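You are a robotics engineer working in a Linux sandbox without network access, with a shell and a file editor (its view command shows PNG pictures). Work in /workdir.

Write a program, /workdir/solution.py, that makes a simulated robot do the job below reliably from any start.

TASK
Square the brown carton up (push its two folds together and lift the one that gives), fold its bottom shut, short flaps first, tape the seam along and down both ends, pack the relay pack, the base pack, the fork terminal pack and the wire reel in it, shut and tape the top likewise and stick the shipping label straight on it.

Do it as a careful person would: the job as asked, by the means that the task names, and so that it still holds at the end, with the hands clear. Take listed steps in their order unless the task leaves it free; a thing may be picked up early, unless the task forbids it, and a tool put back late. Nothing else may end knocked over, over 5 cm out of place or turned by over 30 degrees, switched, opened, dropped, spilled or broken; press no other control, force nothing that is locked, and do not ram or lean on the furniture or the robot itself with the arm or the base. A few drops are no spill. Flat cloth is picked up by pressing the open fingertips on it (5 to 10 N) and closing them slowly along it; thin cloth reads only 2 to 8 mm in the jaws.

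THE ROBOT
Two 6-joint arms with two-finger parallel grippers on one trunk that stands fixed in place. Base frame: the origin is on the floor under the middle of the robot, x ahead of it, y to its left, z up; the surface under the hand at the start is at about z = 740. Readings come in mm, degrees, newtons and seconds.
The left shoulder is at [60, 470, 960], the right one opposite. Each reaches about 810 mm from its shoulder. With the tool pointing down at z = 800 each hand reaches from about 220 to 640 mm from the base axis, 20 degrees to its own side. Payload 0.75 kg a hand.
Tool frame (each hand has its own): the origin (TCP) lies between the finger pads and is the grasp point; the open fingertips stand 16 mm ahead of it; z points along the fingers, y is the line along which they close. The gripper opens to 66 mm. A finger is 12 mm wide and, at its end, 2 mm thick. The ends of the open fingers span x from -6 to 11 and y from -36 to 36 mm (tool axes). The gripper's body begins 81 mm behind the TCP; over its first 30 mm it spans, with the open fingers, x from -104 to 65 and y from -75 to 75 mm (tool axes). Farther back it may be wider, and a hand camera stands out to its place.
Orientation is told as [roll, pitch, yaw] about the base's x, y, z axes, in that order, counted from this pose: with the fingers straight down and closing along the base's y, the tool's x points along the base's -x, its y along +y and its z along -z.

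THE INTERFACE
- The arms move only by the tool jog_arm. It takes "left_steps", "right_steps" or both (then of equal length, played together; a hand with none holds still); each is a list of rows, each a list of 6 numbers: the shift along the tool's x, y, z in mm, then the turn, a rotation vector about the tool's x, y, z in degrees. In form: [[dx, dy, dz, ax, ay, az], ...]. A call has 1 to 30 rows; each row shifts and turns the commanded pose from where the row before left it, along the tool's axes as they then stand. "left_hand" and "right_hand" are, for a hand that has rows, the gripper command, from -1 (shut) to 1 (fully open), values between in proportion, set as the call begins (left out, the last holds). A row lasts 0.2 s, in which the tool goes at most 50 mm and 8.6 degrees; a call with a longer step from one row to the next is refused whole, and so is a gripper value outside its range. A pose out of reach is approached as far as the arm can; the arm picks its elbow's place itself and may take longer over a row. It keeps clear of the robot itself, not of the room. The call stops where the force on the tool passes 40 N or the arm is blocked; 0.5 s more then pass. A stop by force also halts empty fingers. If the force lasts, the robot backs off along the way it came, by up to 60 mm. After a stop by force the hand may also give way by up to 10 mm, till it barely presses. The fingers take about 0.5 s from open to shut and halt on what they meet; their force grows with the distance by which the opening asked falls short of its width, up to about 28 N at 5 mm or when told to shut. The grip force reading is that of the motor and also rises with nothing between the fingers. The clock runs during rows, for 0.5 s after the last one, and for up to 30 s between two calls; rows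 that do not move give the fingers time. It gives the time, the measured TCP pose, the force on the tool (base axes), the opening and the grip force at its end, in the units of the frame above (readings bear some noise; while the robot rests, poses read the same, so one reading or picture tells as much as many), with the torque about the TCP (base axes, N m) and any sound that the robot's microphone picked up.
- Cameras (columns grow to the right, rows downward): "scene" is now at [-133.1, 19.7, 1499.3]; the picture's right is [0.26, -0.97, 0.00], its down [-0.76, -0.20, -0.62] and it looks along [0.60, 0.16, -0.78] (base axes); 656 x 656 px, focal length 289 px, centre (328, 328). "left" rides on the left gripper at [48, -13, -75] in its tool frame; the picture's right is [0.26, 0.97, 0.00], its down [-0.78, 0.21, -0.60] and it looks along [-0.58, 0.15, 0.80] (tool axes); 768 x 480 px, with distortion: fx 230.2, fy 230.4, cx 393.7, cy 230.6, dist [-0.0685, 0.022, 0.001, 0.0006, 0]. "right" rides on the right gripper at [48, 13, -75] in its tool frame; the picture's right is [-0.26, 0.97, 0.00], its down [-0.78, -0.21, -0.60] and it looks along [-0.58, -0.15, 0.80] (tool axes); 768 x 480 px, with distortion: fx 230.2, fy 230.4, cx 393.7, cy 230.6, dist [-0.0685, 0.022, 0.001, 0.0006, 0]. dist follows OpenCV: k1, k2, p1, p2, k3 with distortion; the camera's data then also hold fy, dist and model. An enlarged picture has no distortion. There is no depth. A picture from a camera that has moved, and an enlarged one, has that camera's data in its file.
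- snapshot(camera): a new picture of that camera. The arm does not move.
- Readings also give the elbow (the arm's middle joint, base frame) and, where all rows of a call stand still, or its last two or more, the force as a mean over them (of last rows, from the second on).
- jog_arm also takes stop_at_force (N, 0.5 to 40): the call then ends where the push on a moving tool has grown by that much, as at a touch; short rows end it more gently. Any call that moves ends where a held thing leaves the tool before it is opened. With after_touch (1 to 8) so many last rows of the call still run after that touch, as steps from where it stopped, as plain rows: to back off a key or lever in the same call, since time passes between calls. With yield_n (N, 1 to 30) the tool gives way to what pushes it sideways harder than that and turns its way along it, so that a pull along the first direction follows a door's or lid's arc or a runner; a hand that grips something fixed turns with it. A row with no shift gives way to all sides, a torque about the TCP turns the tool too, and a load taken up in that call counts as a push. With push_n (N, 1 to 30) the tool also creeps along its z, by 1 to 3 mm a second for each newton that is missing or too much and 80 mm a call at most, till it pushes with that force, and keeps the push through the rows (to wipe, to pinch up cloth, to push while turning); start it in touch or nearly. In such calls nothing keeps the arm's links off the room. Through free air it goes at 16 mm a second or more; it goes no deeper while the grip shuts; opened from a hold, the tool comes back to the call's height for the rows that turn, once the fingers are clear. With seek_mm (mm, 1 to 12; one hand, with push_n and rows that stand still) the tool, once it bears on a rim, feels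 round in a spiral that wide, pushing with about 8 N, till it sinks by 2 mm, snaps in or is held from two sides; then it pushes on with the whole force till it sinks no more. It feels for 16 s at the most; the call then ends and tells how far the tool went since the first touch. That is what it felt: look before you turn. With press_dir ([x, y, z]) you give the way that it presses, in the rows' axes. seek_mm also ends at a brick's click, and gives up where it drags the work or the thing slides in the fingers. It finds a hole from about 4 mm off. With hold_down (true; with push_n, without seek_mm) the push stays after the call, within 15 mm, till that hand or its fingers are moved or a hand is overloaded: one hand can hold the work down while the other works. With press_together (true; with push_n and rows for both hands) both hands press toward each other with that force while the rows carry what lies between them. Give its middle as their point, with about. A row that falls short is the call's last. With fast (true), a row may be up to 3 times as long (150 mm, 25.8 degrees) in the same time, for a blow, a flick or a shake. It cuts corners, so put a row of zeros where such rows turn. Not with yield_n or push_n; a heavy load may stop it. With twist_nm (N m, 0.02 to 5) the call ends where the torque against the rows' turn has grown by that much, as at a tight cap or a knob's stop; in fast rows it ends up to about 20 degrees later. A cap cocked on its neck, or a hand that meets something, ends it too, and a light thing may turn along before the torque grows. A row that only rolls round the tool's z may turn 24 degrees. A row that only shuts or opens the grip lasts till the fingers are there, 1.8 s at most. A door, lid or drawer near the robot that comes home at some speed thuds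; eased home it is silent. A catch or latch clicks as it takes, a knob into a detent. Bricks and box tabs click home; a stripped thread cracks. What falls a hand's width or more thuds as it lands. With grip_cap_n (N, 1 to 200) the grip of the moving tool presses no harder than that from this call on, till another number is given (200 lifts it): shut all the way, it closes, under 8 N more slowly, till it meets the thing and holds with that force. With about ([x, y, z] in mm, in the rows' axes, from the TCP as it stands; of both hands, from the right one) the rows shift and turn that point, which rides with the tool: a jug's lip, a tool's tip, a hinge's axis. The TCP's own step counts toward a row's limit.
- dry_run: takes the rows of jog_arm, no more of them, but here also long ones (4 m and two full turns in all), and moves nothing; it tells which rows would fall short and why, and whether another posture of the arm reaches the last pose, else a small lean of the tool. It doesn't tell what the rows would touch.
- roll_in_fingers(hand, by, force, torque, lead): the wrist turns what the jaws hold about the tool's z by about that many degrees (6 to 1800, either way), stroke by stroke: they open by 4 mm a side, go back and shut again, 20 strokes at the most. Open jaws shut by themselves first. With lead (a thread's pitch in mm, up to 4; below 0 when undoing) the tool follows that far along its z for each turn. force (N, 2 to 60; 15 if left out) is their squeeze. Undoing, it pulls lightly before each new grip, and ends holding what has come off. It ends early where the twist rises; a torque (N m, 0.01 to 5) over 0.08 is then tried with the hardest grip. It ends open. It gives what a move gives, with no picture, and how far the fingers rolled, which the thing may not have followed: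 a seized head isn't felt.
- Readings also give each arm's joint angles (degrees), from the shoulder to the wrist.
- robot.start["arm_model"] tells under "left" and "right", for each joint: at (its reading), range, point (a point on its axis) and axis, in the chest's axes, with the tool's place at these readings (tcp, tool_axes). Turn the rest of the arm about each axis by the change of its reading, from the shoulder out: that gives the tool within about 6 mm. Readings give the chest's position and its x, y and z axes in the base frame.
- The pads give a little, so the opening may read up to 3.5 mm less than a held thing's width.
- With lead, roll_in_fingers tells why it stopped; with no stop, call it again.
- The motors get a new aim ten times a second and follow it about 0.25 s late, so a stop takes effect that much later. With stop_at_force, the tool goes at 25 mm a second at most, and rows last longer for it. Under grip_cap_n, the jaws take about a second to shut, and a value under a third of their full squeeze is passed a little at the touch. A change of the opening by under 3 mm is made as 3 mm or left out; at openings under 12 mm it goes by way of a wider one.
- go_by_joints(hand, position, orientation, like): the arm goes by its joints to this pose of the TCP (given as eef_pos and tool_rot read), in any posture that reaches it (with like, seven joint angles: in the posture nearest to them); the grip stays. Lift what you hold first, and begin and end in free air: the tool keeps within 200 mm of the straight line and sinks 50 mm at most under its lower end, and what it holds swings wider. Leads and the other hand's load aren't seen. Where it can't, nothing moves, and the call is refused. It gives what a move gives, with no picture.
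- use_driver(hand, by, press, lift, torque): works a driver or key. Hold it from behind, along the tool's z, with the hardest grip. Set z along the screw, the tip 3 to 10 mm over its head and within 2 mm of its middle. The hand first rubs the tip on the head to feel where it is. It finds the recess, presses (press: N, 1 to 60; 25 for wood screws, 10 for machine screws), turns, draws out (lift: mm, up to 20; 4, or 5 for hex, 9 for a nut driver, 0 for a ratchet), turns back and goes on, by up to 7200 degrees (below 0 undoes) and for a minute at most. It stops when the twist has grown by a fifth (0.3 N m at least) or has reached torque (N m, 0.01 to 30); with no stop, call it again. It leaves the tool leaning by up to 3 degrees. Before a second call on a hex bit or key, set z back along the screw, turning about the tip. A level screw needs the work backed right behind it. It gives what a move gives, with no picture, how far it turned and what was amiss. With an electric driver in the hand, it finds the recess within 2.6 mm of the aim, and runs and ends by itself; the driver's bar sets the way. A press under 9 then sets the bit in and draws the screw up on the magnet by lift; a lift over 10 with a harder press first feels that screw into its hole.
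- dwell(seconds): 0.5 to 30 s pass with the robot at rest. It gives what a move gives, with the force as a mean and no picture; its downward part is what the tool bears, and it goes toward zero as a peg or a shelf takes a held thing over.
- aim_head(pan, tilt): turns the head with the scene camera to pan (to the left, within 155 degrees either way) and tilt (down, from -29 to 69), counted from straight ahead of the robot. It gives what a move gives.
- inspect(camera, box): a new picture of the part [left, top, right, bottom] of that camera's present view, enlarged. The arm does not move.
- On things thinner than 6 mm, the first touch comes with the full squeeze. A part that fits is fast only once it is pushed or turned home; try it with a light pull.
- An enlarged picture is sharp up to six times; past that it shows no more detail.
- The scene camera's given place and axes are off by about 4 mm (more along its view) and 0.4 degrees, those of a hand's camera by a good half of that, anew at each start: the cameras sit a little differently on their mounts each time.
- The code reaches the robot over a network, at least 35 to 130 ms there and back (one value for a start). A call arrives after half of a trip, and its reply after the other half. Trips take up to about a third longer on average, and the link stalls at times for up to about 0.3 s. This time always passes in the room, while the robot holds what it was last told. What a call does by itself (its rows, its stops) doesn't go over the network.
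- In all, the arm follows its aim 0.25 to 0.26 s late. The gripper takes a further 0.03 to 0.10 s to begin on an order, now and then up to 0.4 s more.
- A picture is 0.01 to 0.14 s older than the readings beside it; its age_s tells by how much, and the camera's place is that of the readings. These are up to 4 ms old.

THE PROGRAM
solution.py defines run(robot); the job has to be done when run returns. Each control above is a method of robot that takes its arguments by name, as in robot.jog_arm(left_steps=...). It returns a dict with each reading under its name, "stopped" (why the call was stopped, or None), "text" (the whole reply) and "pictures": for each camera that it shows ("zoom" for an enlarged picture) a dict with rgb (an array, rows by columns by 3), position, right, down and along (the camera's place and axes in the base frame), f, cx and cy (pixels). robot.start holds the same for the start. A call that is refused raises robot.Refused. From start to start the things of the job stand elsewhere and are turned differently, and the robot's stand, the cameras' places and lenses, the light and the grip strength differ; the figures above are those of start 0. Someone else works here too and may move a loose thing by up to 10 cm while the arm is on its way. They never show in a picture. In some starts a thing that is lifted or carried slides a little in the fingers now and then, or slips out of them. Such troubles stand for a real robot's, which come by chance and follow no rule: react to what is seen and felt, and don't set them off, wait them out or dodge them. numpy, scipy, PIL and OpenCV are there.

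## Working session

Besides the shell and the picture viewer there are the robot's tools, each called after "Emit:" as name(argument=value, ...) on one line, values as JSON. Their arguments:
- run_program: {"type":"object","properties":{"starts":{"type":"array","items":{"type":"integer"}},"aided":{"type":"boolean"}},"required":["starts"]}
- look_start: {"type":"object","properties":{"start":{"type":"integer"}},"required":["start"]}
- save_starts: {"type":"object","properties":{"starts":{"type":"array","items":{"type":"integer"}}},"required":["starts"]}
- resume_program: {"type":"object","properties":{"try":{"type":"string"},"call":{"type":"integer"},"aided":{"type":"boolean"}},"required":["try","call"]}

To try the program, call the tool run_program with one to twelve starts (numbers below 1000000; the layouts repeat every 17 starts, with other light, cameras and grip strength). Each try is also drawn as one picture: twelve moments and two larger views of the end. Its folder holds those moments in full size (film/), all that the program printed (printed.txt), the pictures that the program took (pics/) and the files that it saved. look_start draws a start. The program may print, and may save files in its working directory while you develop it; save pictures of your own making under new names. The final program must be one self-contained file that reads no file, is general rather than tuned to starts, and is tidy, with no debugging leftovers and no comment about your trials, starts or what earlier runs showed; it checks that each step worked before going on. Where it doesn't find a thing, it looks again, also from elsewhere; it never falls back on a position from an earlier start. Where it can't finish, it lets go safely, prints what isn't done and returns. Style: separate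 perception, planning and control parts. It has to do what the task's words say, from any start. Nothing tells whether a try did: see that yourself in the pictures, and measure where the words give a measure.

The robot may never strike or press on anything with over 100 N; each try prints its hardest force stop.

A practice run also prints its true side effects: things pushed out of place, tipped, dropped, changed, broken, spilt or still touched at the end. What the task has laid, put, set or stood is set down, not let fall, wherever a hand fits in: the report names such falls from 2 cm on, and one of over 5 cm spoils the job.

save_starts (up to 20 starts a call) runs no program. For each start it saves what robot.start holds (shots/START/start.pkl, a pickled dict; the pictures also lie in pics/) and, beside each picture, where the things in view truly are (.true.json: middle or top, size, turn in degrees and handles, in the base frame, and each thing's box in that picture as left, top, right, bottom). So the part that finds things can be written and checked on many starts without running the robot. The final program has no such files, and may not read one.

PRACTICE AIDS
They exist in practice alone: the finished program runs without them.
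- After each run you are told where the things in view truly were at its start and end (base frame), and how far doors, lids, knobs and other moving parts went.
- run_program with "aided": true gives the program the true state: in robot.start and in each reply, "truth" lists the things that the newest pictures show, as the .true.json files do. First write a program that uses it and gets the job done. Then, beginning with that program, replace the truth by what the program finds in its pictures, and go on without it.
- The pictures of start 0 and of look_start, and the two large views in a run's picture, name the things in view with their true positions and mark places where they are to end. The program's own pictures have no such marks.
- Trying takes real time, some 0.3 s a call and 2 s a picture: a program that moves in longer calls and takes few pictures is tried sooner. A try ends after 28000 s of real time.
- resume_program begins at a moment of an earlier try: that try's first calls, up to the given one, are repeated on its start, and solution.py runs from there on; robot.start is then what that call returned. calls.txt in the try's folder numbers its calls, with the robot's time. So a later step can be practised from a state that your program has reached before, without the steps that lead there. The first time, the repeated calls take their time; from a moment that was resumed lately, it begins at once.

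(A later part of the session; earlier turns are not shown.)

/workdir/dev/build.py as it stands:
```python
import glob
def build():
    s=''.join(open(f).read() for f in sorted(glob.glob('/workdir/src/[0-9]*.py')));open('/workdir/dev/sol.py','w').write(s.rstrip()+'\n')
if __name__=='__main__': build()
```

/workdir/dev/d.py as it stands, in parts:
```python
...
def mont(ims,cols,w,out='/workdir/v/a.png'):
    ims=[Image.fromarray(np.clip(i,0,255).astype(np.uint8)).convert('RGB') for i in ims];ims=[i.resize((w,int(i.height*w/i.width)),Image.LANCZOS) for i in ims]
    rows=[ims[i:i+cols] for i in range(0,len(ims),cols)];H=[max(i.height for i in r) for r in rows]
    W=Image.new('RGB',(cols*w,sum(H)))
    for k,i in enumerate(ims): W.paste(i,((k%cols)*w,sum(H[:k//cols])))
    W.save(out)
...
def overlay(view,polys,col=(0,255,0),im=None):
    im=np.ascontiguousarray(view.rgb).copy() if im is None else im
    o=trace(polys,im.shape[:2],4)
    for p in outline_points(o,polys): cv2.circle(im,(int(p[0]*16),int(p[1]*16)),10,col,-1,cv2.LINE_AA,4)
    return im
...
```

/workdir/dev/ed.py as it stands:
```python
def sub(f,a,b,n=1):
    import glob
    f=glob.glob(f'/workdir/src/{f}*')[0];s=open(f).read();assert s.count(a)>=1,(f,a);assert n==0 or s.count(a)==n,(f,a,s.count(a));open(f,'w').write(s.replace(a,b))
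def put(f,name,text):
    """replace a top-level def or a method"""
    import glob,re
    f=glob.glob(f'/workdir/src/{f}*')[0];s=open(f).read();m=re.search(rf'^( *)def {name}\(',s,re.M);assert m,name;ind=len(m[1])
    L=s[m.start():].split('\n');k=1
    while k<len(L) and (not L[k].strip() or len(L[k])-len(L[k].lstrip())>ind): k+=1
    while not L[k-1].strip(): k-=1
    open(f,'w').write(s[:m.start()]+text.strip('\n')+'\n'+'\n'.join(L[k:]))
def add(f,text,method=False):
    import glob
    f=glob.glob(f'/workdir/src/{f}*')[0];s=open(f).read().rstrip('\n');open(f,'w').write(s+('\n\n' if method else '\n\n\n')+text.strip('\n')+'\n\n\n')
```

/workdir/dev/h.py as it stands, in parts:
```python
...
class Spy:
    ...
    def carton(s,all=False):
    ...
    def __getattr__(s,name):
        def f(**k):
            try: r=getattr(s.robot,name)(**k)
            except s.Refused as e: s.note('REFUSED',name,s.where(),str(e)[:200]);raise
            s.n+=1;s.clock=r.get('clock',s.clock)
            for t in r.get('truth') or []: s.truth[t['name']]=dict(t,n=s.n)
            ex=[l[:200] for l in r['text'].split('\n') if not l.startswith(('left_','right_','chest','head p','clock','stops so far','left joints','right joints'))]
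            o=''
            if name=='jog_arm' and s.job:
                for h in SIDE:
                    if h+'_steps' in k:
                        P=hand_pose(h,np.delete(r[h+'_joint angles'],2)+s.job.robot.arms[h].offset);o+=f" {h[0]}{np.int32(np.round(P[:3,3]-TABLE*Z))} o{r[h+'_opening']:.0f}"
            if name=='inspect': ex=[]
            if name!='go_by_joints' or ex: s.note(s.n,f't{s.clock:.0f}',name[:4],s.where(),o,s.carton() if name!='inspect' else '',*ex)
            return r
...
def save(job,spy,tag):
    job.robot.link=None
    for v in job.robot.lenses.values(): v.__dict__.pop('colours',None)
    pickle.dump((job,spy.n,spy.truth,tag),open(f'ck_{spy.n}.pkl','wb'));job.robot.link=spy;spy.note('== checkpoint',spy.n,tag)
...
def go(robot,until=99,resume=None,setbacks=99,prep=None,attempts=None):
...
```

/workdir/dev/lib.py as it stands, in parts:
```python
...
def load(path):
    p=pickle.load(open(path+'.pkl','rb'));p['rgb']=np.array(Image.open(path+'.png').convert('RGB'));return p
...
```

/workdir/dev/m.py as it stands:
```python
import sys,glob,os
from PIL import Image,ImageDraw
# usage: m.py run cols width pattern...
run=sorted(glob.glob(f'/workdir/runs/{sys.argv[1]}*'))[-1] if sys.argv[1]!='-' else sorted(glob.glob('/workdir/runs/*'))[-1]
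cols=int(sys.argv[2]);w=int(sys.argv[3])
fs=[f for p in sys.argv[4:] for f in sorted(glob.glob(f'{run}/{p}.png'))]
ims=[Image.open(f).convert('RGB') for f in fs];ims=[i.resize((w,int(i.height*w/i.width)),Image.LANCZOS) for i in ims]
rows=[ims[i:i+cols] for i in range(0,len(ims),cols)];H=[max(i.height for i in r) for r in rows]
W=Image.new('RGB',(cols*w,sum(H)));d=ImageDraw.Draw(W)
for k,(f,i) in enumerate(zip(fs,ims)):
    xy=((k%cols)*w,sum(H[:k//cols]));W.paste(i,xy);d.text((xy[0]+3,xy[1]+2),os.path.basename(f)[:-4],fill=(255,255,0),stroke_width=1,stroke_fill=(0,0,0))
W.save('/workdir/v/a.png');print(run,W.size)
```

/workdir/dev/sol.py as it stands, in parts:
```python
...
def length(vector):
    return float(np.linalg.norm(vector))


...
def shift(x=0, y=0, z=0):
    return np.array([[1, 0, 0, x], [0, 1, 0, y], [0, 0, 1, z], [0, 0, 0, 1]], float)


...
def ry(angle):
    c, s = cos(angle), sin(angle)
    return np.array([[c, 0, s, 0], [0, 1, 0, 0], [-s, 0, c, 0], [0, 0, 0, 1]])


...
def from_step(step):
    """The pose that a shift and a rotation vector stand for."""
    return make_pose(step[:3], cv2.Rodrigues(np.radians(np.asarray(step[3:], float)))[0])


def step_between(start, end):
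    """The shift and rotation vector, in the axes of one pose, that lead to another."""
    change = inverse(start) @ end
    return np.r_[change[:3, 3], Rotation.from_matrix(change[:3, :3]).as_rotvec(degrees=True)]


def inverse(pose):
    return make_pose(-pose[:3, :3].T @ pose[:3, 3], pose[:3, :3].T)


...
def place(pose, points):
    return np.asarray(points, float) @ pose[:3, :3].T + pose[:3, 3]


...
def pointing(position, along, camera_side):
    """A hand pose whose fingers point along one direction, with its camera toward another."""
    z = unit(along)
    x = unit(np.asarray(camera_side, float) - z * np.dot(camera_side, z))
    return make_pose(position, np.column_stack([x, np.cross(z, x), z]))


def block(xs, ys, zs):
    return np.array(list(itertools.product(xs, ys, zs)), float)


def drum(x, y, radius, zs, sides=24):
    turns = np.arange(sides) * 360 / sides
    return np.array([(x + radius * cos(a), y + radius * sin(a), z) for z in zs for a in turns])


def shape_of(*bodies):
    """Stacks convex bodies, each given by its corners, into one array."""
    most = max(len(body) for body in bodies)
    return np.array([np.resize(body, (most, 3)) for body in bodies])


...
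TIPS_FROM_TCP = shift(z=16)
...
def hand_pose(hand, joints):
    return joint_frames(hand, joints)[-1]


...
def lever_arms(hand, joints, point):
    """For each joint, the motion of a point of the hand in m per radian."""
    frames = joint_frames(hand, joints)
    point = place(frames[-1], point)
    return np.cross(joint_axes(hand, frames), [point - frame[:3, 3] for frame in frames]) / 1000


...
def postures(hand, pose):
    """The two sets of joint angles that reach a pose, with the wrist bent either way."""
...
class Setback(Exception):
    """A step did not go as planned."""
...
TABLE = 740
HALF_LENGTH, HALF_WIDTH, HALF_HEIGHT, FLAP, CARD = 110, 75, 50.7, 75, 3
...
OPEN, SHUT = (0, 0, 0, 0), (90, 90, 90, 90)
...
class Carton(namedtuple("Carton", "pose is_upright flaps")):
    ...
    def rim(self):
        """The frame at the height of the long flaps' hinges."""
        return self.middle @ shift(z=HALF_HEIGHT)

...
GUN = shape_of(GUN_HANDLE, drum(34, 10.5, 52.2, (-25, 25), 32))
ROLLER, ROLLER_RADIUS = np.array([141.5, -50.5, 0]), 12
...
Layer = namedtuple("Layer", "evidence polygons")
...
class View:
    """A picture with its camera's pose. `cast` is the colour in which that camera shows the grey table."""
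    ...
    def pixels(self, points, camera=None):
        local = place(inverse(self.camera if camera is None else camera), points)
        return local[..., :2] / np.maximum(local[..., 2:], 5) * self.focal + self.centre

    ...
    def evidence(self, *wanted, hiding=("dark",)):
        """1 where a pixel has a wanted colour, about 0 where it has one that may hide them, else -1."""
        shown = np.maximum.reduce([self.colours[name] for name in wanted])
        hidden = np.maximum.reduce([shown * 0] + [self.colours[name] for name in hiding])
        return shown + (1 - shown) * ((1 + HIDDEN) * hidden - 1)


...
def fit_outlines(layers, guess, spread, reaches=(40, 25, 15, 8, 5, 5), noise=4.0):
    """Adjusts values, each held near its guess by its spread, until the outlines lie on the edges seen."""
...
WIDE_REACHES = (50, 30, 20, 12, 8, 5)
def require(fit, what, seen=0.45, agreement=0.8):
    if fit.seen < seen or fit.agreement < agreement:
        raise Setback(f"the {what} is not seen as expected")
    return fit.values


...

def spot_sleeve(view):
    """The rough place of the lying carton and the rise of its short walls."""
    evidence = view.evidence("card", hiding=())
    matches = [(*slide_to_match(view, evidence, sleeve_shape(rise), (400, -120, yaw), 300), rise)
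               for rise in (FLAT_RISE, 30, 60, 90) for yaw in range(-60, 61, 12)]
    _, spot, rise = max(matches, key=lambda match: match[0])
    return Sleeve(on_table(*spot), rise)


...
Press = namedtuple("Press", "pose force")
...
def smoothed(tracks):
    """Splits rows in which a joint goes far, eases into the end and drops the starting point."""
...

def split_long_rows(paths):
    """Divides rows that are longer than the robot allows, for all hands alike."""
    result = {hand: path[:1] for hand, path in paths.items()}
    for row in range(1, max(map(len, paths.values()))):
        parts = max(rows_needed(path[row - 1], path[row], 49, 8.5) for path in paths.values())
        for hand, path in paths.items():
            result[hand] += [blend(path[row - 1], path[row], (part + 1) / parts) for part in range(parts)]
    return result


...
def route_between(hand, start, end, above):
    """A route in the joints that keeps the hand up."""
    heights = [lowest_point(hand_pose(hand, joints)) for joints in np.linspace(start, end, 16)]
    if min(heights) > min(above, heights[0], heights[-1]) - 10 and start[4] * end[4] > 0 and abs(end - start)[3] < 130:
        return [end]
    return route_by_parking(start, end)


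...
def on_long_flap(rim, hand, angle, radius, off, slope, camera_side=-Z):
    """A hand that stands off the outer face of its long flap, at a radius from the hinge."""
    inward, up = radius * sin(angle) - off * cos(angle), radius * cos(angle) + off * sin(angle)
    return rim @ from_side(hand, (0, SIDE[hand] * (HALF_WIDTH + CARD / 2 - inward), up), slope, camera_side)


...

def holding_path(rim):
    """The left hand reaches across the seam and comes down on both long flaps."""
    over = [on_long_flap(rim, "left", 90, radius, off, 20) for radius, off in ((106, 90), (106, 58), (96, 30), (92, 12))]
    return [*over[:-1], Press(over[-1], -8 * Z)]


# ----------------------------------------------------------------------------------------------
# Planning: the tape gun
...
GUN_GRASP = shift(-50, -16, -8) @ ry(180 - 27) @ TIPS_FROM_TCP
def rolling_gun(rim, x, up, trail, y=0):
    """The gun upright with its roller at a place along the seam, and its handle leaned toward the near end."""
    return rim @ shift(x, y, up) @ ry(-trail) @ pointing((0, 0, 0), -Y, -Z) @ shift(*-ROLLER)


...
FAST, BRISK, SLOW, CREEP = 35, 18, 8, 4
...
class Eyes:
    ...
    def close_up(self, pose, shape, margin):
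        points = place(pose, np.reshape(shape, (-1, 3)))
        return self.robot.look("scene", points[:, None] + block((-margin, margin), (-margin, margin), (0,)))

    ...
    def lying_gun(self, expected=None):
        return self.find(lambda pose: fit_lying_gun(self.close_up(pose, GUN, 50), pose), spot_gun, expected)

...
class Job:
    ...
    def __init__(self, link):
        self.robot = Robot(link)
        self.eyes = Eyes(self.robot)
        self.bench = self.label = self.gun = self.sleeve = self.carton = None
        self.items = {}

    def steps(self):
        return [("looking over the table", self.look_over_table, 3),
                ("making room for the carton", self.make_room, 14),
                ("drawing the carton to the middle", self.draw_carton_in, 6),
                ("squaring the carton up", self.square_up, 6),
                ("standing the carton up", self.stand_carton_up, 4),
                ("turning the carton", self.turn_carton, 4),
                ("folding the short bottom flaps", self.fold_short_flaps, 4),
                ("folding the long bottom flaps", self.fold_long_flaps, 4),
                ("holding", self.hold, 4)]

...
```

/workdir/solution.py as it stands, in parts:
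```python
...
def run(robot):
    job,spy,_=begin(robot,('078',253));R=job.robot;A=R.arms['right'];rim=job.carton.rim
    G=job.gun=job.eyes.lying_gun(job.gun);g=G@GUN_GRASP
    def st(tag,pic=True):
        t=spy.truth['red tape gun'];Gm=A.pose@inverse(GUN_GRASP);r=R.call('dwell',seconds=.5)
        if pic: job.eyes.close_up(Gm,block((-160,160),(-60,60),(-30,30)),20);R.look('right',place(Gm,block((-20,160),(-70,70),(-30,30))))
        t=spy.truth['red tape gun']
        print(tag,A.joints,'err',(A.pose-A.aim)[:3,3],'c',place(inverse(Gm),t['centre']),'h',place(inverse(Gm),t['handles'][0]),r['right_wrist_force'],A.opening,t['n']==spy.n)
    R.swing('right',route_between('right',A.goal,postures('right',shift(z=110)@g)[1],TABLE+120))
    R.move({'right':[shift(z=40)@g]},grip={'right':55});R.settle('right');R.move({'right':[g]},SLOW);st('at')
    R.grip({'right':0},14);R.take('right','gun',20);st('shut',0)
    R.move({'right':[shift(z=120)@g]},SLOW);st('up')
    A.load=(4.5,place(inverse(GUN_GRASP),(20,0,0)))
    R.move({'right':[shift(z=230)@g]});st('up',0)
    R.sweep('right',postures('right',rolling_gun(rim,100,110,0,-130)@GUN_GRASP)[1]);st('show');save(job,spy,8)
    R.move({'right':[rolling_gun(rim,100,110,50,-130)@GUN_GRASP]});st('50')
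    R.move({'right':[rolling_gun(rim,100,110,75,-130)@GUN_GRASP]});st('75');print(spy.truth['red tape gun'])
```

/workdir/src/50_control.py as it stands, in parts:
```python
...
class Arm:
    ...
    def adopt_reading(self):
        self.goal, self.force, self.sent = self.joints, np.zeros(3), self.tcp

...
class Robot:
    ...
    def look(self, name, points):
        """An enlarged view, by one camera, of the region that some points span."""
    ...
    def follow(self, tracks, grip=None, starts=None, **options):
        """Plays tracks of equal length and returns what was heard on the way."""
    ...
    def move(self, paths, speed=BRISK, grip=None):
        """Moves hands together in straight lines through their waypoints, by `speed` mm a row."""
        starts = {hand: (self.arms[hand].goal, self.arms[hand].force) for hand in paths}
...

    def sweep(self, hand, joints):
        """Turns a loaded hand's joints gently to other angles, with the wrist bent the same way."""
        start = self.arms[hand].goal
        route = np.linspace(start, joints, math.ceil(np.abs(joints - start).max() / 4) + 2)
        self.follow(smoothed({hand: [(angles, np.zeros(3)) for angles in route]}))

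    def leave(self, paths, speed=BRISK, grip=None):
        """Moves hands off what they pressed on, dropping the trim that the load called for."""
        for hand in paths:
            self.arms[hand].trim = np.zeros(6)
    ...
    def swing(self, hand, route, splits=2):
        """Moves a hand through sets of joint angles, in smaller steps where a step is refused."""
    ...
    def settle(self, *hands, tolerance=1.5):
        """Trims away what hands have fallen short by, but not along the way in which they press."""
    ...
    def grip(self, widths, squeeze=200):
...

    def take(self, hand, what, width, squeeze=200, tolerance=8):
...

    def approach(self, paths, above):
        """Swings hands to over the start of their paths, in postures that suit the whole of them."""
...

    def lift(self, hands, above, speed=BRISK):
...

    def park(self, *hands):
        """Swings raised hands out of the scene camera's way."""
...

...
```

Emit:
resume_program(try="078_start10", call=253, aided=true)

```text
start 10: the program crashed; ended at 564 s after 11 calls; force stops 0; side effects: spares gun is still touched; picture: runs/079_start10/film.png
truly, at the start (base frame, mm): brown carton middle [475.0, -16.0, 742.0], turned -96.0 degrees; relay pack middle [403.0, 147.0, 759.0], turned -83.0 degrees; brown carton inside top [430.0, -11.0, 818.0], turned -96.0 degrees; base pack middle [348.0, 294.0, 757.0], turned -166.0 degrees; fork terminal pack middle [436.0, 254.0, 755.0], turned -13.0 degrees; wire reel middle [490.0, 353.0, 758.0], turned 61.0 degrees; shipping label middle [575.0, 216.0, 815.0], turned -96.0 degrees; brown carton front bottom flap middle [386.0, -6.0, 742.0], turned to 0.0 degrees (shut 90.0, open 0.0); brown carton left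 bottom flap middle [394.0, 28.0, 748.0], turned to 0.0 degrees (shut 90.0, open 0.0); brown carton back bottom flap middle [371.0, -156.0, 751.0], turned to 0.0 degrees (shut 90.0, open 0.0); brown carton left wall middle [479.0, 19.0, 748.0], turned to 2.0 degrees (shut 90.0, open 0.0); brown carton back wall middle [459.0, -165.0, 751.0], turned to 178.0 degrees (shut 90.0, open 0.0); label feeder middle [601.0, 214.0, 777.0], turned -96.0 degrees; brown carton left top flap middle [563.0, 10.0, 748.0], turned to 0.0 degrees (shut 90.0, open 0.0); brown carton front top flap middle [563.0, -25.0, 742.0], turned to 0.0 degrees (shut 90.0, open 0.0); brown carton back top flap middle [547.0, -174.0, 751.0], turned to 0.0 degrees (shut 90.0, open 0.0)
truly, at the end (base frame, mm): brown carton middle [362.0, -107.0, 866.0], turned -17.0 degrees; relay pack middle [403.0, 382.0, 759.0], turned -90.0 degrees; brown carton inside top [384.0, -33.0, 911.0], turned -17.0 degrees; base pack middle [321.0, 319.0, 757.0], turned -90.0 degrees; fork terminal pack middle [313.0, 413.0, 755.0], turned -90.0 degrees; wire reel middle [490.0, 353.0, 758.0], turned 61.0 degrees; shipping label middle [575.0, 216.0, 815.0], turned -96.0 degrees; red tape gun middle [473.0, -419.0, 769.0], turned 3.0 degrees; brown carton front top flap middle [362.0, -106.0, 778.0], turned to 1.2 degrees (shut 90.0, open 0.0); brown carton right top flap middle [491.0, -66.0, 782.0], turned to -0.0 degrees (shut 90.0, open 0.0); brown carton front bottom flap middle [371.0, -77.0, 940.0], turned to 53.3 degrees (shut 90.0, open 0.0); brown carton right bottom flap middle [455.0, -54.0, 913.0], turned to 91.0 degrees (shut 90.0, open 0.0); carton leaflet middle [806.0, -216.0, 873.0], turned -85.0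 degrees
truly, parts that move: brown carton front bottom flap turns from 90 (shut) to 0 (open) degrees: 0 at the start, -1.2 to 90.3 on the way, 53.3 at the end; brown carton left bottom flap turns from 90 (shut) to 0 (open) degrees: 0 at the start, 0 to 90 on the way, 89.2 at the end; brown carton back bottom flap turns from 90 (shut) to 0 (open) degrees: 0 at the start, -1.3 to 89.7 on the way, 52.8 at the end; brown carton left wall turns from 90 (shut) to 0 (open) degrees: 2 at the start, 2 to 90.3 on the way, 89.8 at the end; brown carton back wall turns from 90 (shut) to 0 (open) degrees: 178 at the start, 89.7 to 178 on the way, 90.2 at the end; brown carton left top flap turns from 90 (shut) to 0 (open) degrees: 0 at the start, 0 to 0.2 on the way, 0.2 at the end; brown carton front top flap turns from 90 (shut) to 0 (open) degrees: 0 at the start, 0 to 1.2 on the way, 1.2 at the end; brown carton back top flap turns from 90 (shut) to 0 (open) degrees: 0 at the start, 0 to 4.2 on the way, 1.4 at the end
at [  5.2  20.8 138.5  10.9  -5.8  -8.8] err [-2.6  0.7 -1.2] c [6.5 2.5 1.2] h [-86.5 -14.6   0.6] [-3.5, -0.2, -2.4] 54.7 True
shut [  5.4  20.8 138.4  13.6  -6.2 -11.4] err [-0.6  0.7 -0.3] c [6.3 4.2 0.5] h [-87.7 -13.3   0.2] [0.9, -0.5, -1.0] 21.6 True
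Traceback (most recent call last):
  File "solution.py", line 14, in run
    R.move({'right':[shift(z=120)@g]},SLOW);st('up')
    ~~~~~~^^^^^^^^^^^^^^^^^^^^^^^^^^^^^^^^^
  File "/workdir/dev/sol.py", line 1258, in move
    return self.follow(straight_tracks(starts, paths, speed), grip)
                       ~~~~~~~~~~~~~~~^^^^^^^^^^^^^^^^^^^^^^
  File "/workdir/dev/sol.py", line 717, in straight_tracks
    raise Setback(f"a joint of the {hand} arm would reach its end")
sol.Setback: a joint of the right arm would reach its end
```

```bash
cd /workdir; python3 dev/m.py - 4 350 'v/*'
```

```text
/workdir/runs/079_start10 (1400, 350)
```

View /workdir/v/a.png

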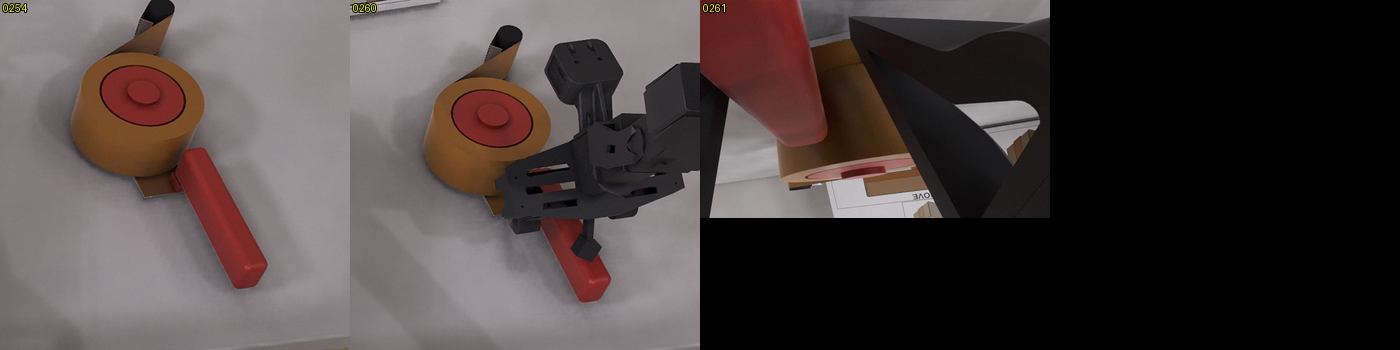

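```bash
cd /workdir
cat > /tmp/e.py <<'E'
import sys;sys.path.insert(0,'dev')
from ed import *
put('50','sweep','''
    def sweep(self, hand, joints):
        """Takes a loaded hand gently to another posture, with its point of contact on a straight line."""
        arm = self.arms[hand]
        self.follow(sweeping_track(hand, arm.goal, joints, arm.contact))
        if np.abs(arm.joints - arm.goal).max() > 40:
            arm.adopt_reading()
            raise Setback(f"the {hand} wrist did not turn as planned")
''')
sub('40','''def split_long_rows(''','''def sweeping_track(hand, start, end, point):
    """The wrist's joints turn evenly, also through the stretched wrist, while a point of the hand goes straight."""
    ends = [place(hand_pose(hand, joints), point) for joints in (start, end)]
    rows = math.ceil(max(np.abs(end - start).max() / 5, length(ends[1] - ends[0]) / 25)) + 2
    track = []
    for joints, wanted in zip(np.linspace(start, end, rows), np.linspace(*ends, rows)):
        for _ in range(8):
            levers, miss = lever_arms(hand, joints, point)[:3], wanted - place(hand_pose(hand, joints), point)
            joints[:3] += np.degrees(np.linalg.solve(levers @ levers.T + 0.002 * np.eye(3), levers @ miss / 1000))
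        track.append((joints, np.zeros(3)))
    return smoothed({hand: track})


def split_long_rows(''')
E
python3 /tmp/e.py; python3 dev/build.py; python3 - <<'E'
s=open('/workdir/solution.py').read()
s=s[:s.index("    R.swing(")].replace("g=G@GUN_GRASP","g=G@shift(-48,-16,-8)@ry(180-12)@TIPS_FROM_TCP").replace(";R.look('right',place(Gm,block((-20,160),(-70,70),(-30,30))))","")
s+='''    R.swing('right',route_between('right',A.goal,postures('right',shift(z=110)@g)[0],TABLE+120))
    R.move({'right':[shift(z=40)@g]},grip={'right':55});R.settle('right');R.move({'right':[g]},SLOW)
    R.grip({'right':0},14)
    A.load=(4.5,place(inverse(GUN_GRASP),(20,0,0)));A.contact=place(inverse(GUN_GRASP),ROLLER);A.is_holding=True
    R.move({'right':[shift(z=120)@g]},SLOW);st('up',0)
    R.move({'right':[shift(z=230)@G@GUN_GRASP]});R.take('right','gun',20);st('up')
    R.sweep('right',postures('right',rolling_gun(rim,100,110,0,-130)@GUN_GRASP)[0]);st('show');save(job,spy,8)
    R.sweep('right',postures('right',rolling_gun(rim,125,80,0,0)@GUN_GRASP)[0]);st('show')
    R.sweep('right',postures('right',rolling_gun(rim,110,80,50,0)@GUN_GRASP)[1]);st('50')
    R.move({'right':[rolling_gun(rim,-100,90,72,0)@GUN_GRASP]});st('75');print(spy.truth['red tape gun'])
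    R.sweep('right',postures('right',rolling_gun(rim,100,110,0,-130)@GUN_GRASP)[0]);st('show')
'''
open('/workdir/solution.py','w').write(s)
E
```

```text
(no output)
```

Emit:
resume_program(try="078_start10", call=253, aided=true)

```text
start 10: the program ran to its end; ended at 598 s after 27 calls; force stops 0; side effects: spares gun is still touched; picture: runs/080_start10/film.png
truly, at the start (base frame, mm): brown carton middle [475.0, -16.0, 742.0], turned -96.0 degrees; relay pack middle [403.0, 147.0, 759.0], turned -83.0 degrees; brown carton inside top [430.0, -11.0, 818.0], turned -96.0 degrees; base pack middle [348.0, 294.0, 757.0], turned -166.0 degrees; fork terminal pack middle [436.0, 254.0, 755.0], turned -13.0 degrees; wire reel middle [490.0, 353.0, 758.0], turned 61.0 degrees; shipping label middle [575.0, 216.0, 815.0], turned -96.0 degrees; brown carton front bottom flap middle [386.0, -6.0, 742.0], turned to 0.0 degrees (shut 90.0, open 0.0); brown carton left bottom flap middle [394.0, 28.0, 748.0], turned to 0.0 degrees (shut 90.0, open 0.0); brown carton back bottom flap middle [371.0, -156.0, 751.0], turned to 0.0 degrees (shut 90.0, open 0.0); brown carton left wall middle [479.0, 19.0, 748.0], turned to 2.0 degrees (shut 90.0, open 0.0); brown carton back wall middle [459.0, -165.0, 751.0], turned to 178.0 degrees (shut 90.0, open 0.0); label feeder middle [601.0, 214.0, 777.0], turned -96.0 degrees; brown carton left top flap middle [563.0, 10.0, 748.0], turned to 0.0 degrees (shut 90.0, open 0.0); brown carton front top flap middle [563.0, -25.0, 742.0], turned to 0.0 degrees (shut 90.0, open 0.0); brown carton back top flap middle [547.0, -174.0, 751.0], turned to 0.0 degrees (shut 90.0, open 0.0)
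truly, at the end (base frame, mm): brown carton middle [362.0, -107.0, 866.0], turned -17.0 degrees; relay pack middle [403.0, 382.0, 759.0], turned -90.0 degrees; brown carton inside top [384.0, -33.0, 911.0], turned -17.0 degrees; base pack middle [321.0, 319.0, 757.0], turned -90.0 degrees; fork terminal pack middle [313.0, 413.0, 755.0], turned -90.0 degrees; wire reel middle [490.0, 353.0, 758.0], turned 61.0 degrees; shipping label middle [575.0, 216.0, 815.0], turned -96.0 degrees; red tape gun middle [494.0, -193.0, 1170.0], turned 71.0 degrees; brown carton front bottom flap middle [371.0, -77.0, 940.0], turned to 53.3 degrees (shut 90.0, open 0.0); brown carton right bottom flap middle [455.0, -54.0, 913.0], turned to 91.0 degrees (shut 90.0, open 0.0); brown carton back bottom flap middle [398.0, 11.0, 940.0], turned to 52.8 degrees (shut 90.0, open 0.0); brown carton left bottom flap middle [314.0, -12.0, 914.0], turned to 89.2 degrees (shut 90.0, open 0.0); brown carton back wall middle [407.0, 40.0, 866.0], turned to 90.2 degrees (shut 90.0, open 0.0); brown carton left wall middle [277.0, -1.0, 866.0], turned to 89.8 degrees (shut 90.0, open 0.0)
truly, parts that move: brown carton front bottom flap turns from 90 (shut) to 0 (open) degrees: 0 at the start, 0 to 53.3 on the way, 53.3 at the end; brown carton left bottom flap turns from 90 (shut) to 0 (open) degrees: 0 at the start, 0 to 89.2 on the way, 89.2 at the end; brown carton back bottom flap turns from 90 (shut) to 0 (open) degrees: 0 at the start, 0 to 52.8 on the way, 52.8 at the end; brown carton left wall turns from 90 (shut) to 0 (open) degrees: 2 at the start, 2 to 89.8 on the way, 89.8 at the end; brown carton back wall turns from 90 (shut) to 0 (open) degrees: 178 at the start, 90.2 to 178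 on the way, 90.2 at the end; brown carton left top flap turns from 90 (shut) to 0 (open) degrees: 0 at the start, 0 to 0.2 on the way, 0.2 at the end; brown carton front top flap turns from 90 (shut) to 0 (open) degrees: 0 at the start, 0 to 1.2 on the way, 1.2 at the end; brown carton back top flap turns from 90 (shut) to 0 (open) degrees: 0 at the start, 0 to 1.4 on the way, 1.4 at the end
up [  4.6   4.2 122.6  -0.7  40.9   2.3] err [ 2.7 -0.4 -1. ] c [ 6.   4.8 -4.7] h [-85.3 -14.1   8.6] [5.2, -0.6, -6.0] 21.9 True
up [  5.  -13.7 122.9  -1.1  43.6   2.7] err [ 1.9  1.  -1.7] c [ 7.   5.3 -5.6] h [-85.1 -13.9   7.8] [0.2, 0.7, -6.3] 21.9 True
show [ 16.6   3.9  76.   55.1  65.5 116. ] err [0.  0.8 1.9] c [  0.2   5.  -12.2] h [-92.1 -13.4   1.5] [-5.8, -0.7, -8.1] 21.9 True
show [ 28.   26.9  47.4  46.5  60.5 129. ] err [0.  0.6 5.1] c [  2.4   3.8 -12.3] h [-90.8 -15.    0.8] [-1.6, -1.1, -6.3] 21.9 True
50 [ 57.3  -0.5 101.3 137.2  -7.6 -10.5] err [-0.4  0.8  1.9] c [  2.5   1.3 -12.1] h [-90.4 -17.7   2.2] [0.7, 0.3, -1.9] 21.9 True
75 [100.8   9.5 103.6  81.4 -53.8  38.3] err [-0.4  1.3  5.8] c [  0.1  -1.9 -10. ] h [-92.3 -20.2   4.4] [-2.1, 1.3, -3.3] 21.9 True
{'name': 'red tape gun', 'centre': [173.0, 40.0, 1104.0], 'size': [307.0, 125.0, 58.0], 'yaw': -8.0, 'tilt': 91, 'foot_top_z': [1004.0, 1205.0], 'handles': [[79.0, 53.0, 1112.0]], 'n': 277}
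show [ 16.6   4.   75.7  54.9  65.8 116.3] err [-0.1  0.7  2.2] c [  0.6   4.8 -12.3] h [-91.6 -12.7   1.3] [-5.2, -1.4, -8.5] 21.9 True
```

```bash
cd /workdir; python3 dev/m.py - 4 350 'v/*'
```

```text
/workdir/runs/080_start10 (1400, 700)
```

View /workdir/v/a.png

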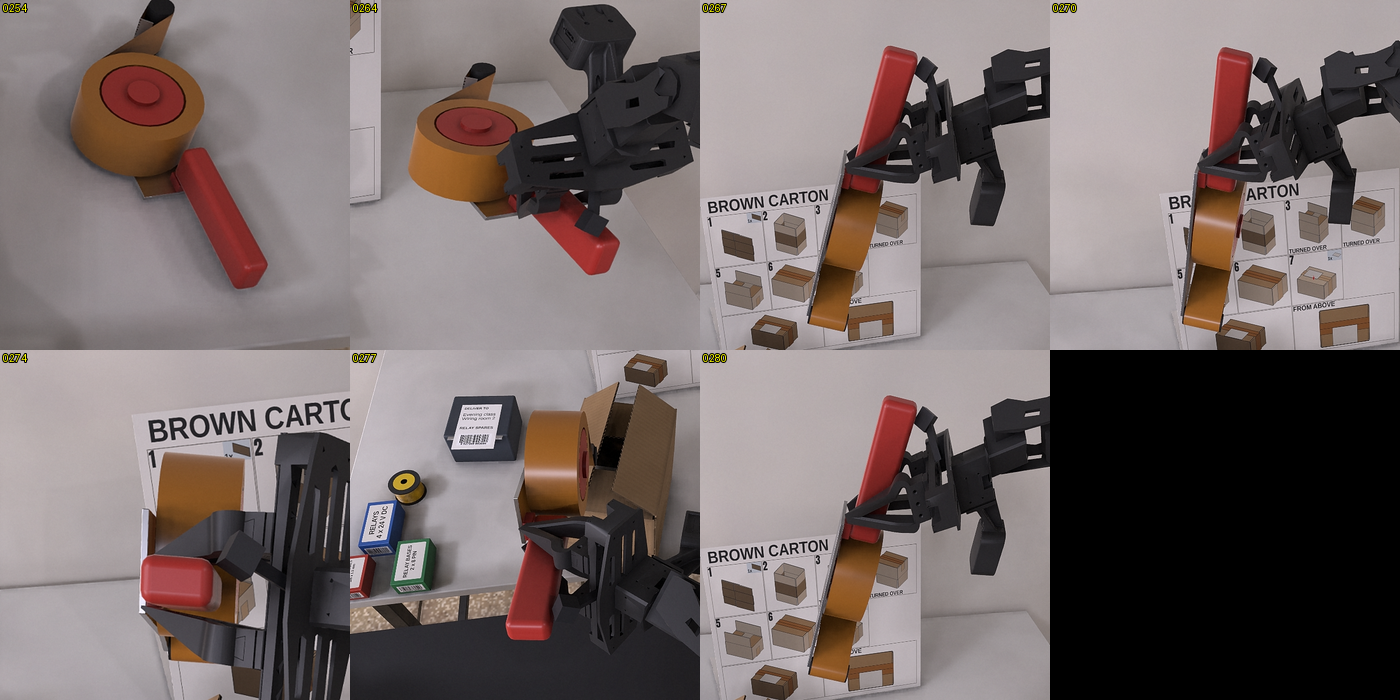

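```bash
cd /workdir; cat > /tmp/e.py <<'E'
import sys;sys.path.insert(0,'dev')
from ed import *
sub('20','''0]), 12
''','''0]), 12
GUN_WITH_TAPE = shape_of(*GUN, np.vstack([drum(*ROLLER[:2], ROLLER_RADIUS, (-24, 24), 12), block((75,), (35,), (-24, 24))]))
''')
sub('35','''def spot_sleeve(''','''def fit_held_gun(view, rough):
    layer = Layer(view.evidence("red", "orange"),
                  lambda values: view.pixels(place(rough @ shift(-50) @ from_step(values) @ shift(50), GUN_WITH_TAPE)))
    fit = fit_outlines([layer], np.zeros(6), (8, 3, 10, 6, 8, 2), (120, 80, *WIDE_REACHES))
    return rough @ shift(-50) @ from_step(require(fit, "tape gun in the hand", 0.4, 0.75)) @ shift(50)


def spot_sleeve(''')
E
python3 /tmp/e.py; cat >> dev/d.py <<'E'
def loadv(run,n):
    f=glob.glob(f'/workdir/runs/{run}*/v/{n:04d}.pkl')[0];p,cam,cast,T,J=pickle.load(open(f,'rb'));p['rgb']=np.array(Image.open(f[:-3]+'png'));return View(p,cam,cast),T,J
E
cat > /tmp/k.py <<'E'
import sys;sys.path.insert(0,'/workdir/dev')
from d import *
ims=[];rq=sol.require
sol.require=lambda f,*a:(print(f),f.values)[1]
for n in (267,270):
  for lean in (27,40):
    v,T,J=loadv('080',n);t=T['red tape gun'];G=fit_held_gun(v,hand_pose('right',J['right'])@inverse(shift(-50,-16,-8)@ry(180-lean)@TIPS_FROM_TCP))
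    print(place(inverse(G),t['centre']),place(inverse(G),t['handles'][0]),step_between(G,hand_pose('right',J['right'])@shift(z=-16)@ry(180)))
  ims+=[overlay(v,v.pixels(place(G,GUN_WITH_TAPE)))]
mont(ims,2,500)
E
python3 /tmp/k.py
```

```text
Fit(values=array([3.4 , 1.21, 1.71, 2.09, 7.86, 1.66]), seen=np.float64(0.7674418604651163), agreement=np.float64(0.9482758620689655))
[-1.7   1.97 -7.44] [-95.46 -13.38  -5.95] [-52.58 -17.47  -9.48  -2.46 -34.85  -1.14]
Fit(values=array([ 1.34,  1.74,  2.2 ,  1.43, -5.14,  1.79]), seen=np.float64(0.776255707762557), agreement=np.float64(0.9550561797752809))
[-1.92  1.57 -7.36] [-95.66 -13.92  -6.01] [-52.78 -17.93  -9.56  -1.99 -34.86  -1.21]
Fit(values=array([ 4.76,  1.11, -1.26, -4.13,  8.18,  1.97]), seen=np.float64(0.7136150234741784), agreement=np.float64(0.8735632183908046))
[-1.26  1.59 -4.  ] [-95.8  -14.42  -5.61] [-54.24 -16.4   -8.59   3.61 -35.16  -2.92]
Fit(values=array([ 3.07,  1.  , -0.41, -4.46, -4.79,  1.53]), seen=np.float64(0.7136150234741784), agreement=np.float64(0.8685714285714285))
[-1.2   1.65 -3.93] [-95.75 -14.26  -5.61] [-54.19 -16.27  -8.58   3.73 -35.19  -3.01]
```

View /workdir/v/a.png

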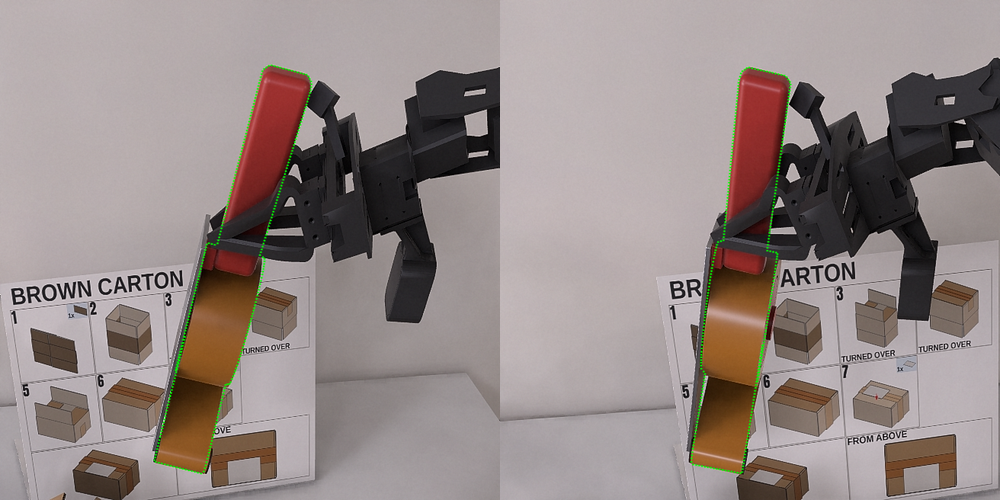

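```bash
cd /workdir; cat > src/46_tape.py <<'E'
# ----------------------------------------------------------------------------------------------
# Planning: the tape gun
# ----------------------------------------------------------------------------------------------

GUN_WEIGHT = 4.2
TapeRun = namedtuple("TapeRun", "far_end first_stretch second_stretch near_end")


def on_gun_handle(lean):
    return shift(-49, -16, -8) @ ry(180 - lean) @ TIPS_FROM_TCP


GUN_TAKEN, GUN_HANGING = on_gun_handle(8), on_gun_handle(35)


def rolling_gun(rim, x, up, trail, y=0):
    """The gun upright with its roller at a place along the seam, and its handle leaned toward the near end."""
    return rim @ shift(x, y, up) @ ry(-trail) @ pointing((0, 0, 0), -Y, -Z) @ shift(*-ROLLER)


def showing_gun(carton):
    return rolling_gun(carton.pose, -10, 200, 0, -190)


def tape_run(rim, hold, force):
    """The roller goes up the far wall, along the seam and down the near wall."""
    end, top = HALF_LENGTH + CARD + ROLLER_RADIUS, CARD / 2 + ROLLER_RADIUS

    def at(x, up, trail):
        return rolling_gun(rim, x, up, trail) @ hold

    def on_wall(side, depth, trail):
        return Press(at(side * end, -depth, trail), -side * force * rim[:3, 0])

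    def on_top(x):
        return Press(at(x, top, 58), -(force + 2) * Z)

    return TapeRun([at(end + 14, 45, 0), at(end + 14, -46, 0), on_wall(1, 50, 0), on_wall(1, 14, 0), at(end + 14, 0, 0),
                    at(end + 5, 40, 0)],
                   [at(106, 40, 58), on_top(106), on_top(40)],
                   [on_top(-106)],
                   [at(-end - 8, 22, 72), at(-end - 10, -10, 72), on_wall(-1, 14, 72), on_wall(-1, 34, 72),
                    at(-end - 14, -24, 72), at(-end - 10, 50, 65)])


def steadying_path(rim):
    """The left hand leaves the seam and presses beside it, so that the roller does not shift the carton."""
    over = [on_long_flap(rim @ shift(x), "left", 90, radius, off, slope)
            for x, radius, off, slope in ((-45, 85, 30, 22), (0, 30, 30, 30), (0, 30, 11, 30))]
    return [*over[:-1], Press(over[-1], -10 * Z)]


E
cat > /tmp/e.py <<'E'
import sys;sys.path.insert(0,'dev')
from ed import *
put('44','holding_path','''
def holding_path(rim):
    """The left hand reaches across the seam and comes down on both long flaps."""
    over = [on_long_flap(rim @ shift(-45), "left", 90, radius, off, 18)
            for radius, off in ((106, 90), (106, 58), (95, 30), (90, 12))]
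    return [*over[:-1], Press(over[-1], -10 * Z)]
''')
put('60','hold','''
    def take_gun(self):
        robot, arm = self.robot, self.robot.arms["right"]
        gun = self.eyes.lying_gun(self.gun)
        robot.swing("right", route_between("right", arm.goal, postures("right", shift(z=110) @ gun @ GUN_TAKEN)[0], TABLE + 120))
        robot.move({"right": [shift(z=50) @ gun @ GUN_TAKEN]}, grip={"right": 55})
        robot.settle("right")
        robot.move({"right": [gun @ GUN_TAKEN]}, SLOW)
        robot.take("right", "tape gun", 21, 14, 5)
        self.adopt_hold(GUN_HANGING)
        robot.move({"right": [shift(z=110) @ gun @ GUN_TAKEN]}, SLOW)
        robot.take("right", "tape gun", 21, tolerance=5)
        robot.move({"right": [shift(z=190) @ gun @ GUN_TAKEN]})

    def adopt_hold(self, hold):
        arm = self.robot.arms["right"]
        self.hold = hold
        arm.load, arm.contact = (GUN_WEIGHT, place(inverse(hold), 20 * X)), place(inverse(hold), ROLLER)

    def show_gun(self):
        """The gun turns in the fingers under its own weight, so its hold is measured as it hangs."""
        robot, arm = self.robot, self.robot.arms["right"]
        robot.sweep("right", postures("right", showing_gun(self.carton) @ self.hold)[0])
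        rough = arm.pose @ inverse(self.hold)
        self.adopt_hold(inverse(fit_held_gun(self.eyes.close_up(rough, GUN_WITH_TAPE, 45), rough)) @ arm.pose)

    def put_gun_back(self):
        robot, arm = self.robot, self.robot.arms["right"]
        laid = self.gun @ GUN_TAKEN
        robot.sweep("right", postures("right", shift(z=190) @ laid)[0])
        robot.move({"right": [shift(z=110) @ laid]})
        robot.move({"right": [shift(z=2) @ laid]}, SLOW)
        arm.load, arm.contact, self.hold = (0, np.zeros(3)), np.zeros(3), None
        robot.move({"right": [shift(z=-2) @ laid]}, SLOW)
        robot.grip({"right": 55})
        robot.lift(["right"], TABLE + 150)
        robot.park("right")

    def run_tape(self, force):
        robot = self.robot
        holding = holding_path(self.carton.rim)
        above = self.carton.rim[2, 3] + 60
        robot.approach({"left": holding}, above)
        robot.move({"left": holding[:2]}, grip={"left": 50})
        robot.move({"left": holding[2:]}, SLOW)
        self.carton = self.eyes.carton(self.carton._replace(flaps=SHUT))
        run = tape_run(self.carton.rim, self.hold, force)
        robot.move({"right": [shift(z=above - TABLE - 200) @ showing_gun(self.carton) @ self.hold]}, FAST)
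        robot.sweep("right", postures("right", run.far_end[0])[0])
        robot.move({"right": run.far_end[:2]})
        robot.settle("right")
        heard = robot.move({"right": run.far_end[2:]}, 6)
        robot.sweep("right", postures("right", run.first_stretch[0])[1])
        robot.settle("right")
        robot.move({"right": run.first_stretch}, 6)
        robot.move({"left": steadying_path(self.carton.rim)}, 12)
        robot.move({"right": run.second_stretch}, 6)
        robot.move({"right": run.near_end[:2]}, SLOW)
        robot.settle("right")
        robot.move({"right": run.near_end[2:4]}, 5)
        robot.move({"right": run.near_end[4:]}, SLOW)
        robot.lift(["left"], above)
        robot.park("left")
        robot.sweep("right", postures("right", shift(z=above - TABLE - 200) @ showing_gun(self.carton) @ self.hold)[0])

    def tape(self):
        self.take_gun()
        self.show_gun()
        self.run_tape(4)
        self.show_gun()
        self.carton = self.eyes.carton(self.carton)
        self.put_gun_back()
        return True
''')
sub('60','("holding", self.hold, 4)','("taping the bottom", self.tape, 4)')
sub('60','self.sleeve = self.carton = None','self.hold = self.sleeve = self.carton = None')
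E
python3 /tmp/e.py; python3 dev/build.py; cat > solution.py <<'E'
import sys; sys.path.insert(0,'/workdir/dev'); import h
def run(robot): h.go(robot, until=8, setbacks=0, resume=('078',253))
E
python3 - <<'E'
s=open('/workdir/dev/h.py').read()
s=s.replace("""o+=f" {h[0]}{np.int32(np.round(P[:3,3]-TABLE*Z))} o{r[h+'_opening']:.0f}\"""","""o+=f" {h[0]}{np.int32(np.round(P[:3,3]-TABLE*Z))} o{r[h+'_opening']:.0f}"
                        if s.job.robot.arms[h].contact.any(): o+=f" rol{np.int32(np.round(place(inverse(s.job.carton.rim)@P,s.job.robot.arms[h].contact)))} q{np.int32(r[h+'_joint angles'][4:])}\"""")
open('/workdir/dev/h.py','w').write(s)
E
```

```text
(no output)
```

Emit:
resume_program(try="078_start10", call=253, aided=true)

```text
start 10: the program ran to its end; ended at 665 s after 47 calls; force stops 0; side effects: none; picture: runs/081_start10/film.png
truly, at the start (base frame, mm): brown carton middle [475.0, -16.0, 742.0], turned -96.0 degrees; relay pack middle [403.0, 147.0, 759.0], turned -83.0 degrees; brown carton inside top [430.0, -11.0, 818.0], turned -96.0 degrees; base pack middle [348.0, 294.0, 757.0], turned -166.0 degrees; fork terminal pack middle [436.0, 254.0, 755.0], turned -13.0 degrees; wire reel middle [490.0, 353.0, 758.0], turned 61.0 degrees; shipping label middle [575.0, 216.0, 815.0], turned -96.0 degrees; brown carton front bottom flap middle [386.0, -6.0, 742.0], turned to 0.0 degrees (shut 90.0, open 0.0); brown carton left bottom flap middle [394.0, 28.0, 748.0], turned to 0.0 degrees (shut 90.0, open 0.0); brown carton back bottom flap middle [371.0, -156.0, 751.0], turned to 0.0 degrees (shut 90.0, open 0.0); brown carton left wall middle [479.0, 19.0, 748.0], turned to 2.0 degrees (shut 90.0, open 0.0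); brown carton back wall middle [459.0, -165.0, 751.0], turned to 178.0 degrees (shut 90.0, open 0.0); label feeder middle [601.0, 214.0, 777.0], turned -96.0 degrees; brown carton left top flap middle [563.0, 10.0, 748.0], turned to 0.0 degrees (shut 90.0, open 0.0); brown carton front top flap middle [563.0, -25.0, 742.0], turned to 0.0 degrees (shut 90.0, open 0.0); brown carton back top flap middle [547.0, -174.0, 751.0], turned to 0.0 degrees (shut 90.0, open 0.0)
truly, at the end (base frame, mm): brown carton middle [377.0, -111.0, 866.0], turned -14.0 degrees; relay pack middle [403.0, 382.0, 759.0], turned -90.0 degrees; brown carton inside top [396.0, -36.0, 911.0], turned -14.0 degrees; base pack middle [321.0, 319.0, 757.0], turned -90.0 degrees; fork terminal pack middle [313.0, 413.0, 755.0], turned -90.0 degrees; wire reel middle [490.0, 353.0, 758.0], turned 61.0 degrees; shipping label middle [575.0, 216.0, 815.0], turned -96.0 degrees; red tape gun middle [479.0, -419.0, 769.0], turned 1.0 degrees
truly, parts that move: brown carton front bottom flap turns from 90 (shut) to 0 (open) degrees: 0 at the start, 0 to 90.4 on the way, 90.3 at the end; brown carton left bottom flap turns from 90 (shut) to 0 (open) degrees: 0 at the start, 0 to 90.8 on the way, 90.4 at the end; brown carton back bottom flap turns from 90 (shut) to 0 (open) degrees: 0 at the start, 0 to 90.3 on the way, 90.3 at the end; brown carton left wall turns from 90 (shut) to 0 (open) degrees: 2 at the start, 2 to 89.8 on the way, 89.8 at the end; brown carton back wall turns from 90 (shut) to 0 (open) degrees: 178 at the start, 90.2 to 178 on the way, 90.2 at the end; brown carton left top flap turns from 90 (shut) to 0 (open) degrees: 0 at the start, 0 to 0.2 on the way, 0.2 at the end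; brown carton front top flap turns from 90 (shut) to 0 (open) degrees: 0 at the start, 0 to 1.2 on the way, 1 at the end; brown carton back top flap turns from 90 (shut) to 0 (open) degrees: 0 at the start, 0 to 2 on the way, 1.6 at the end
DONE
8:253, end 300 138s
```

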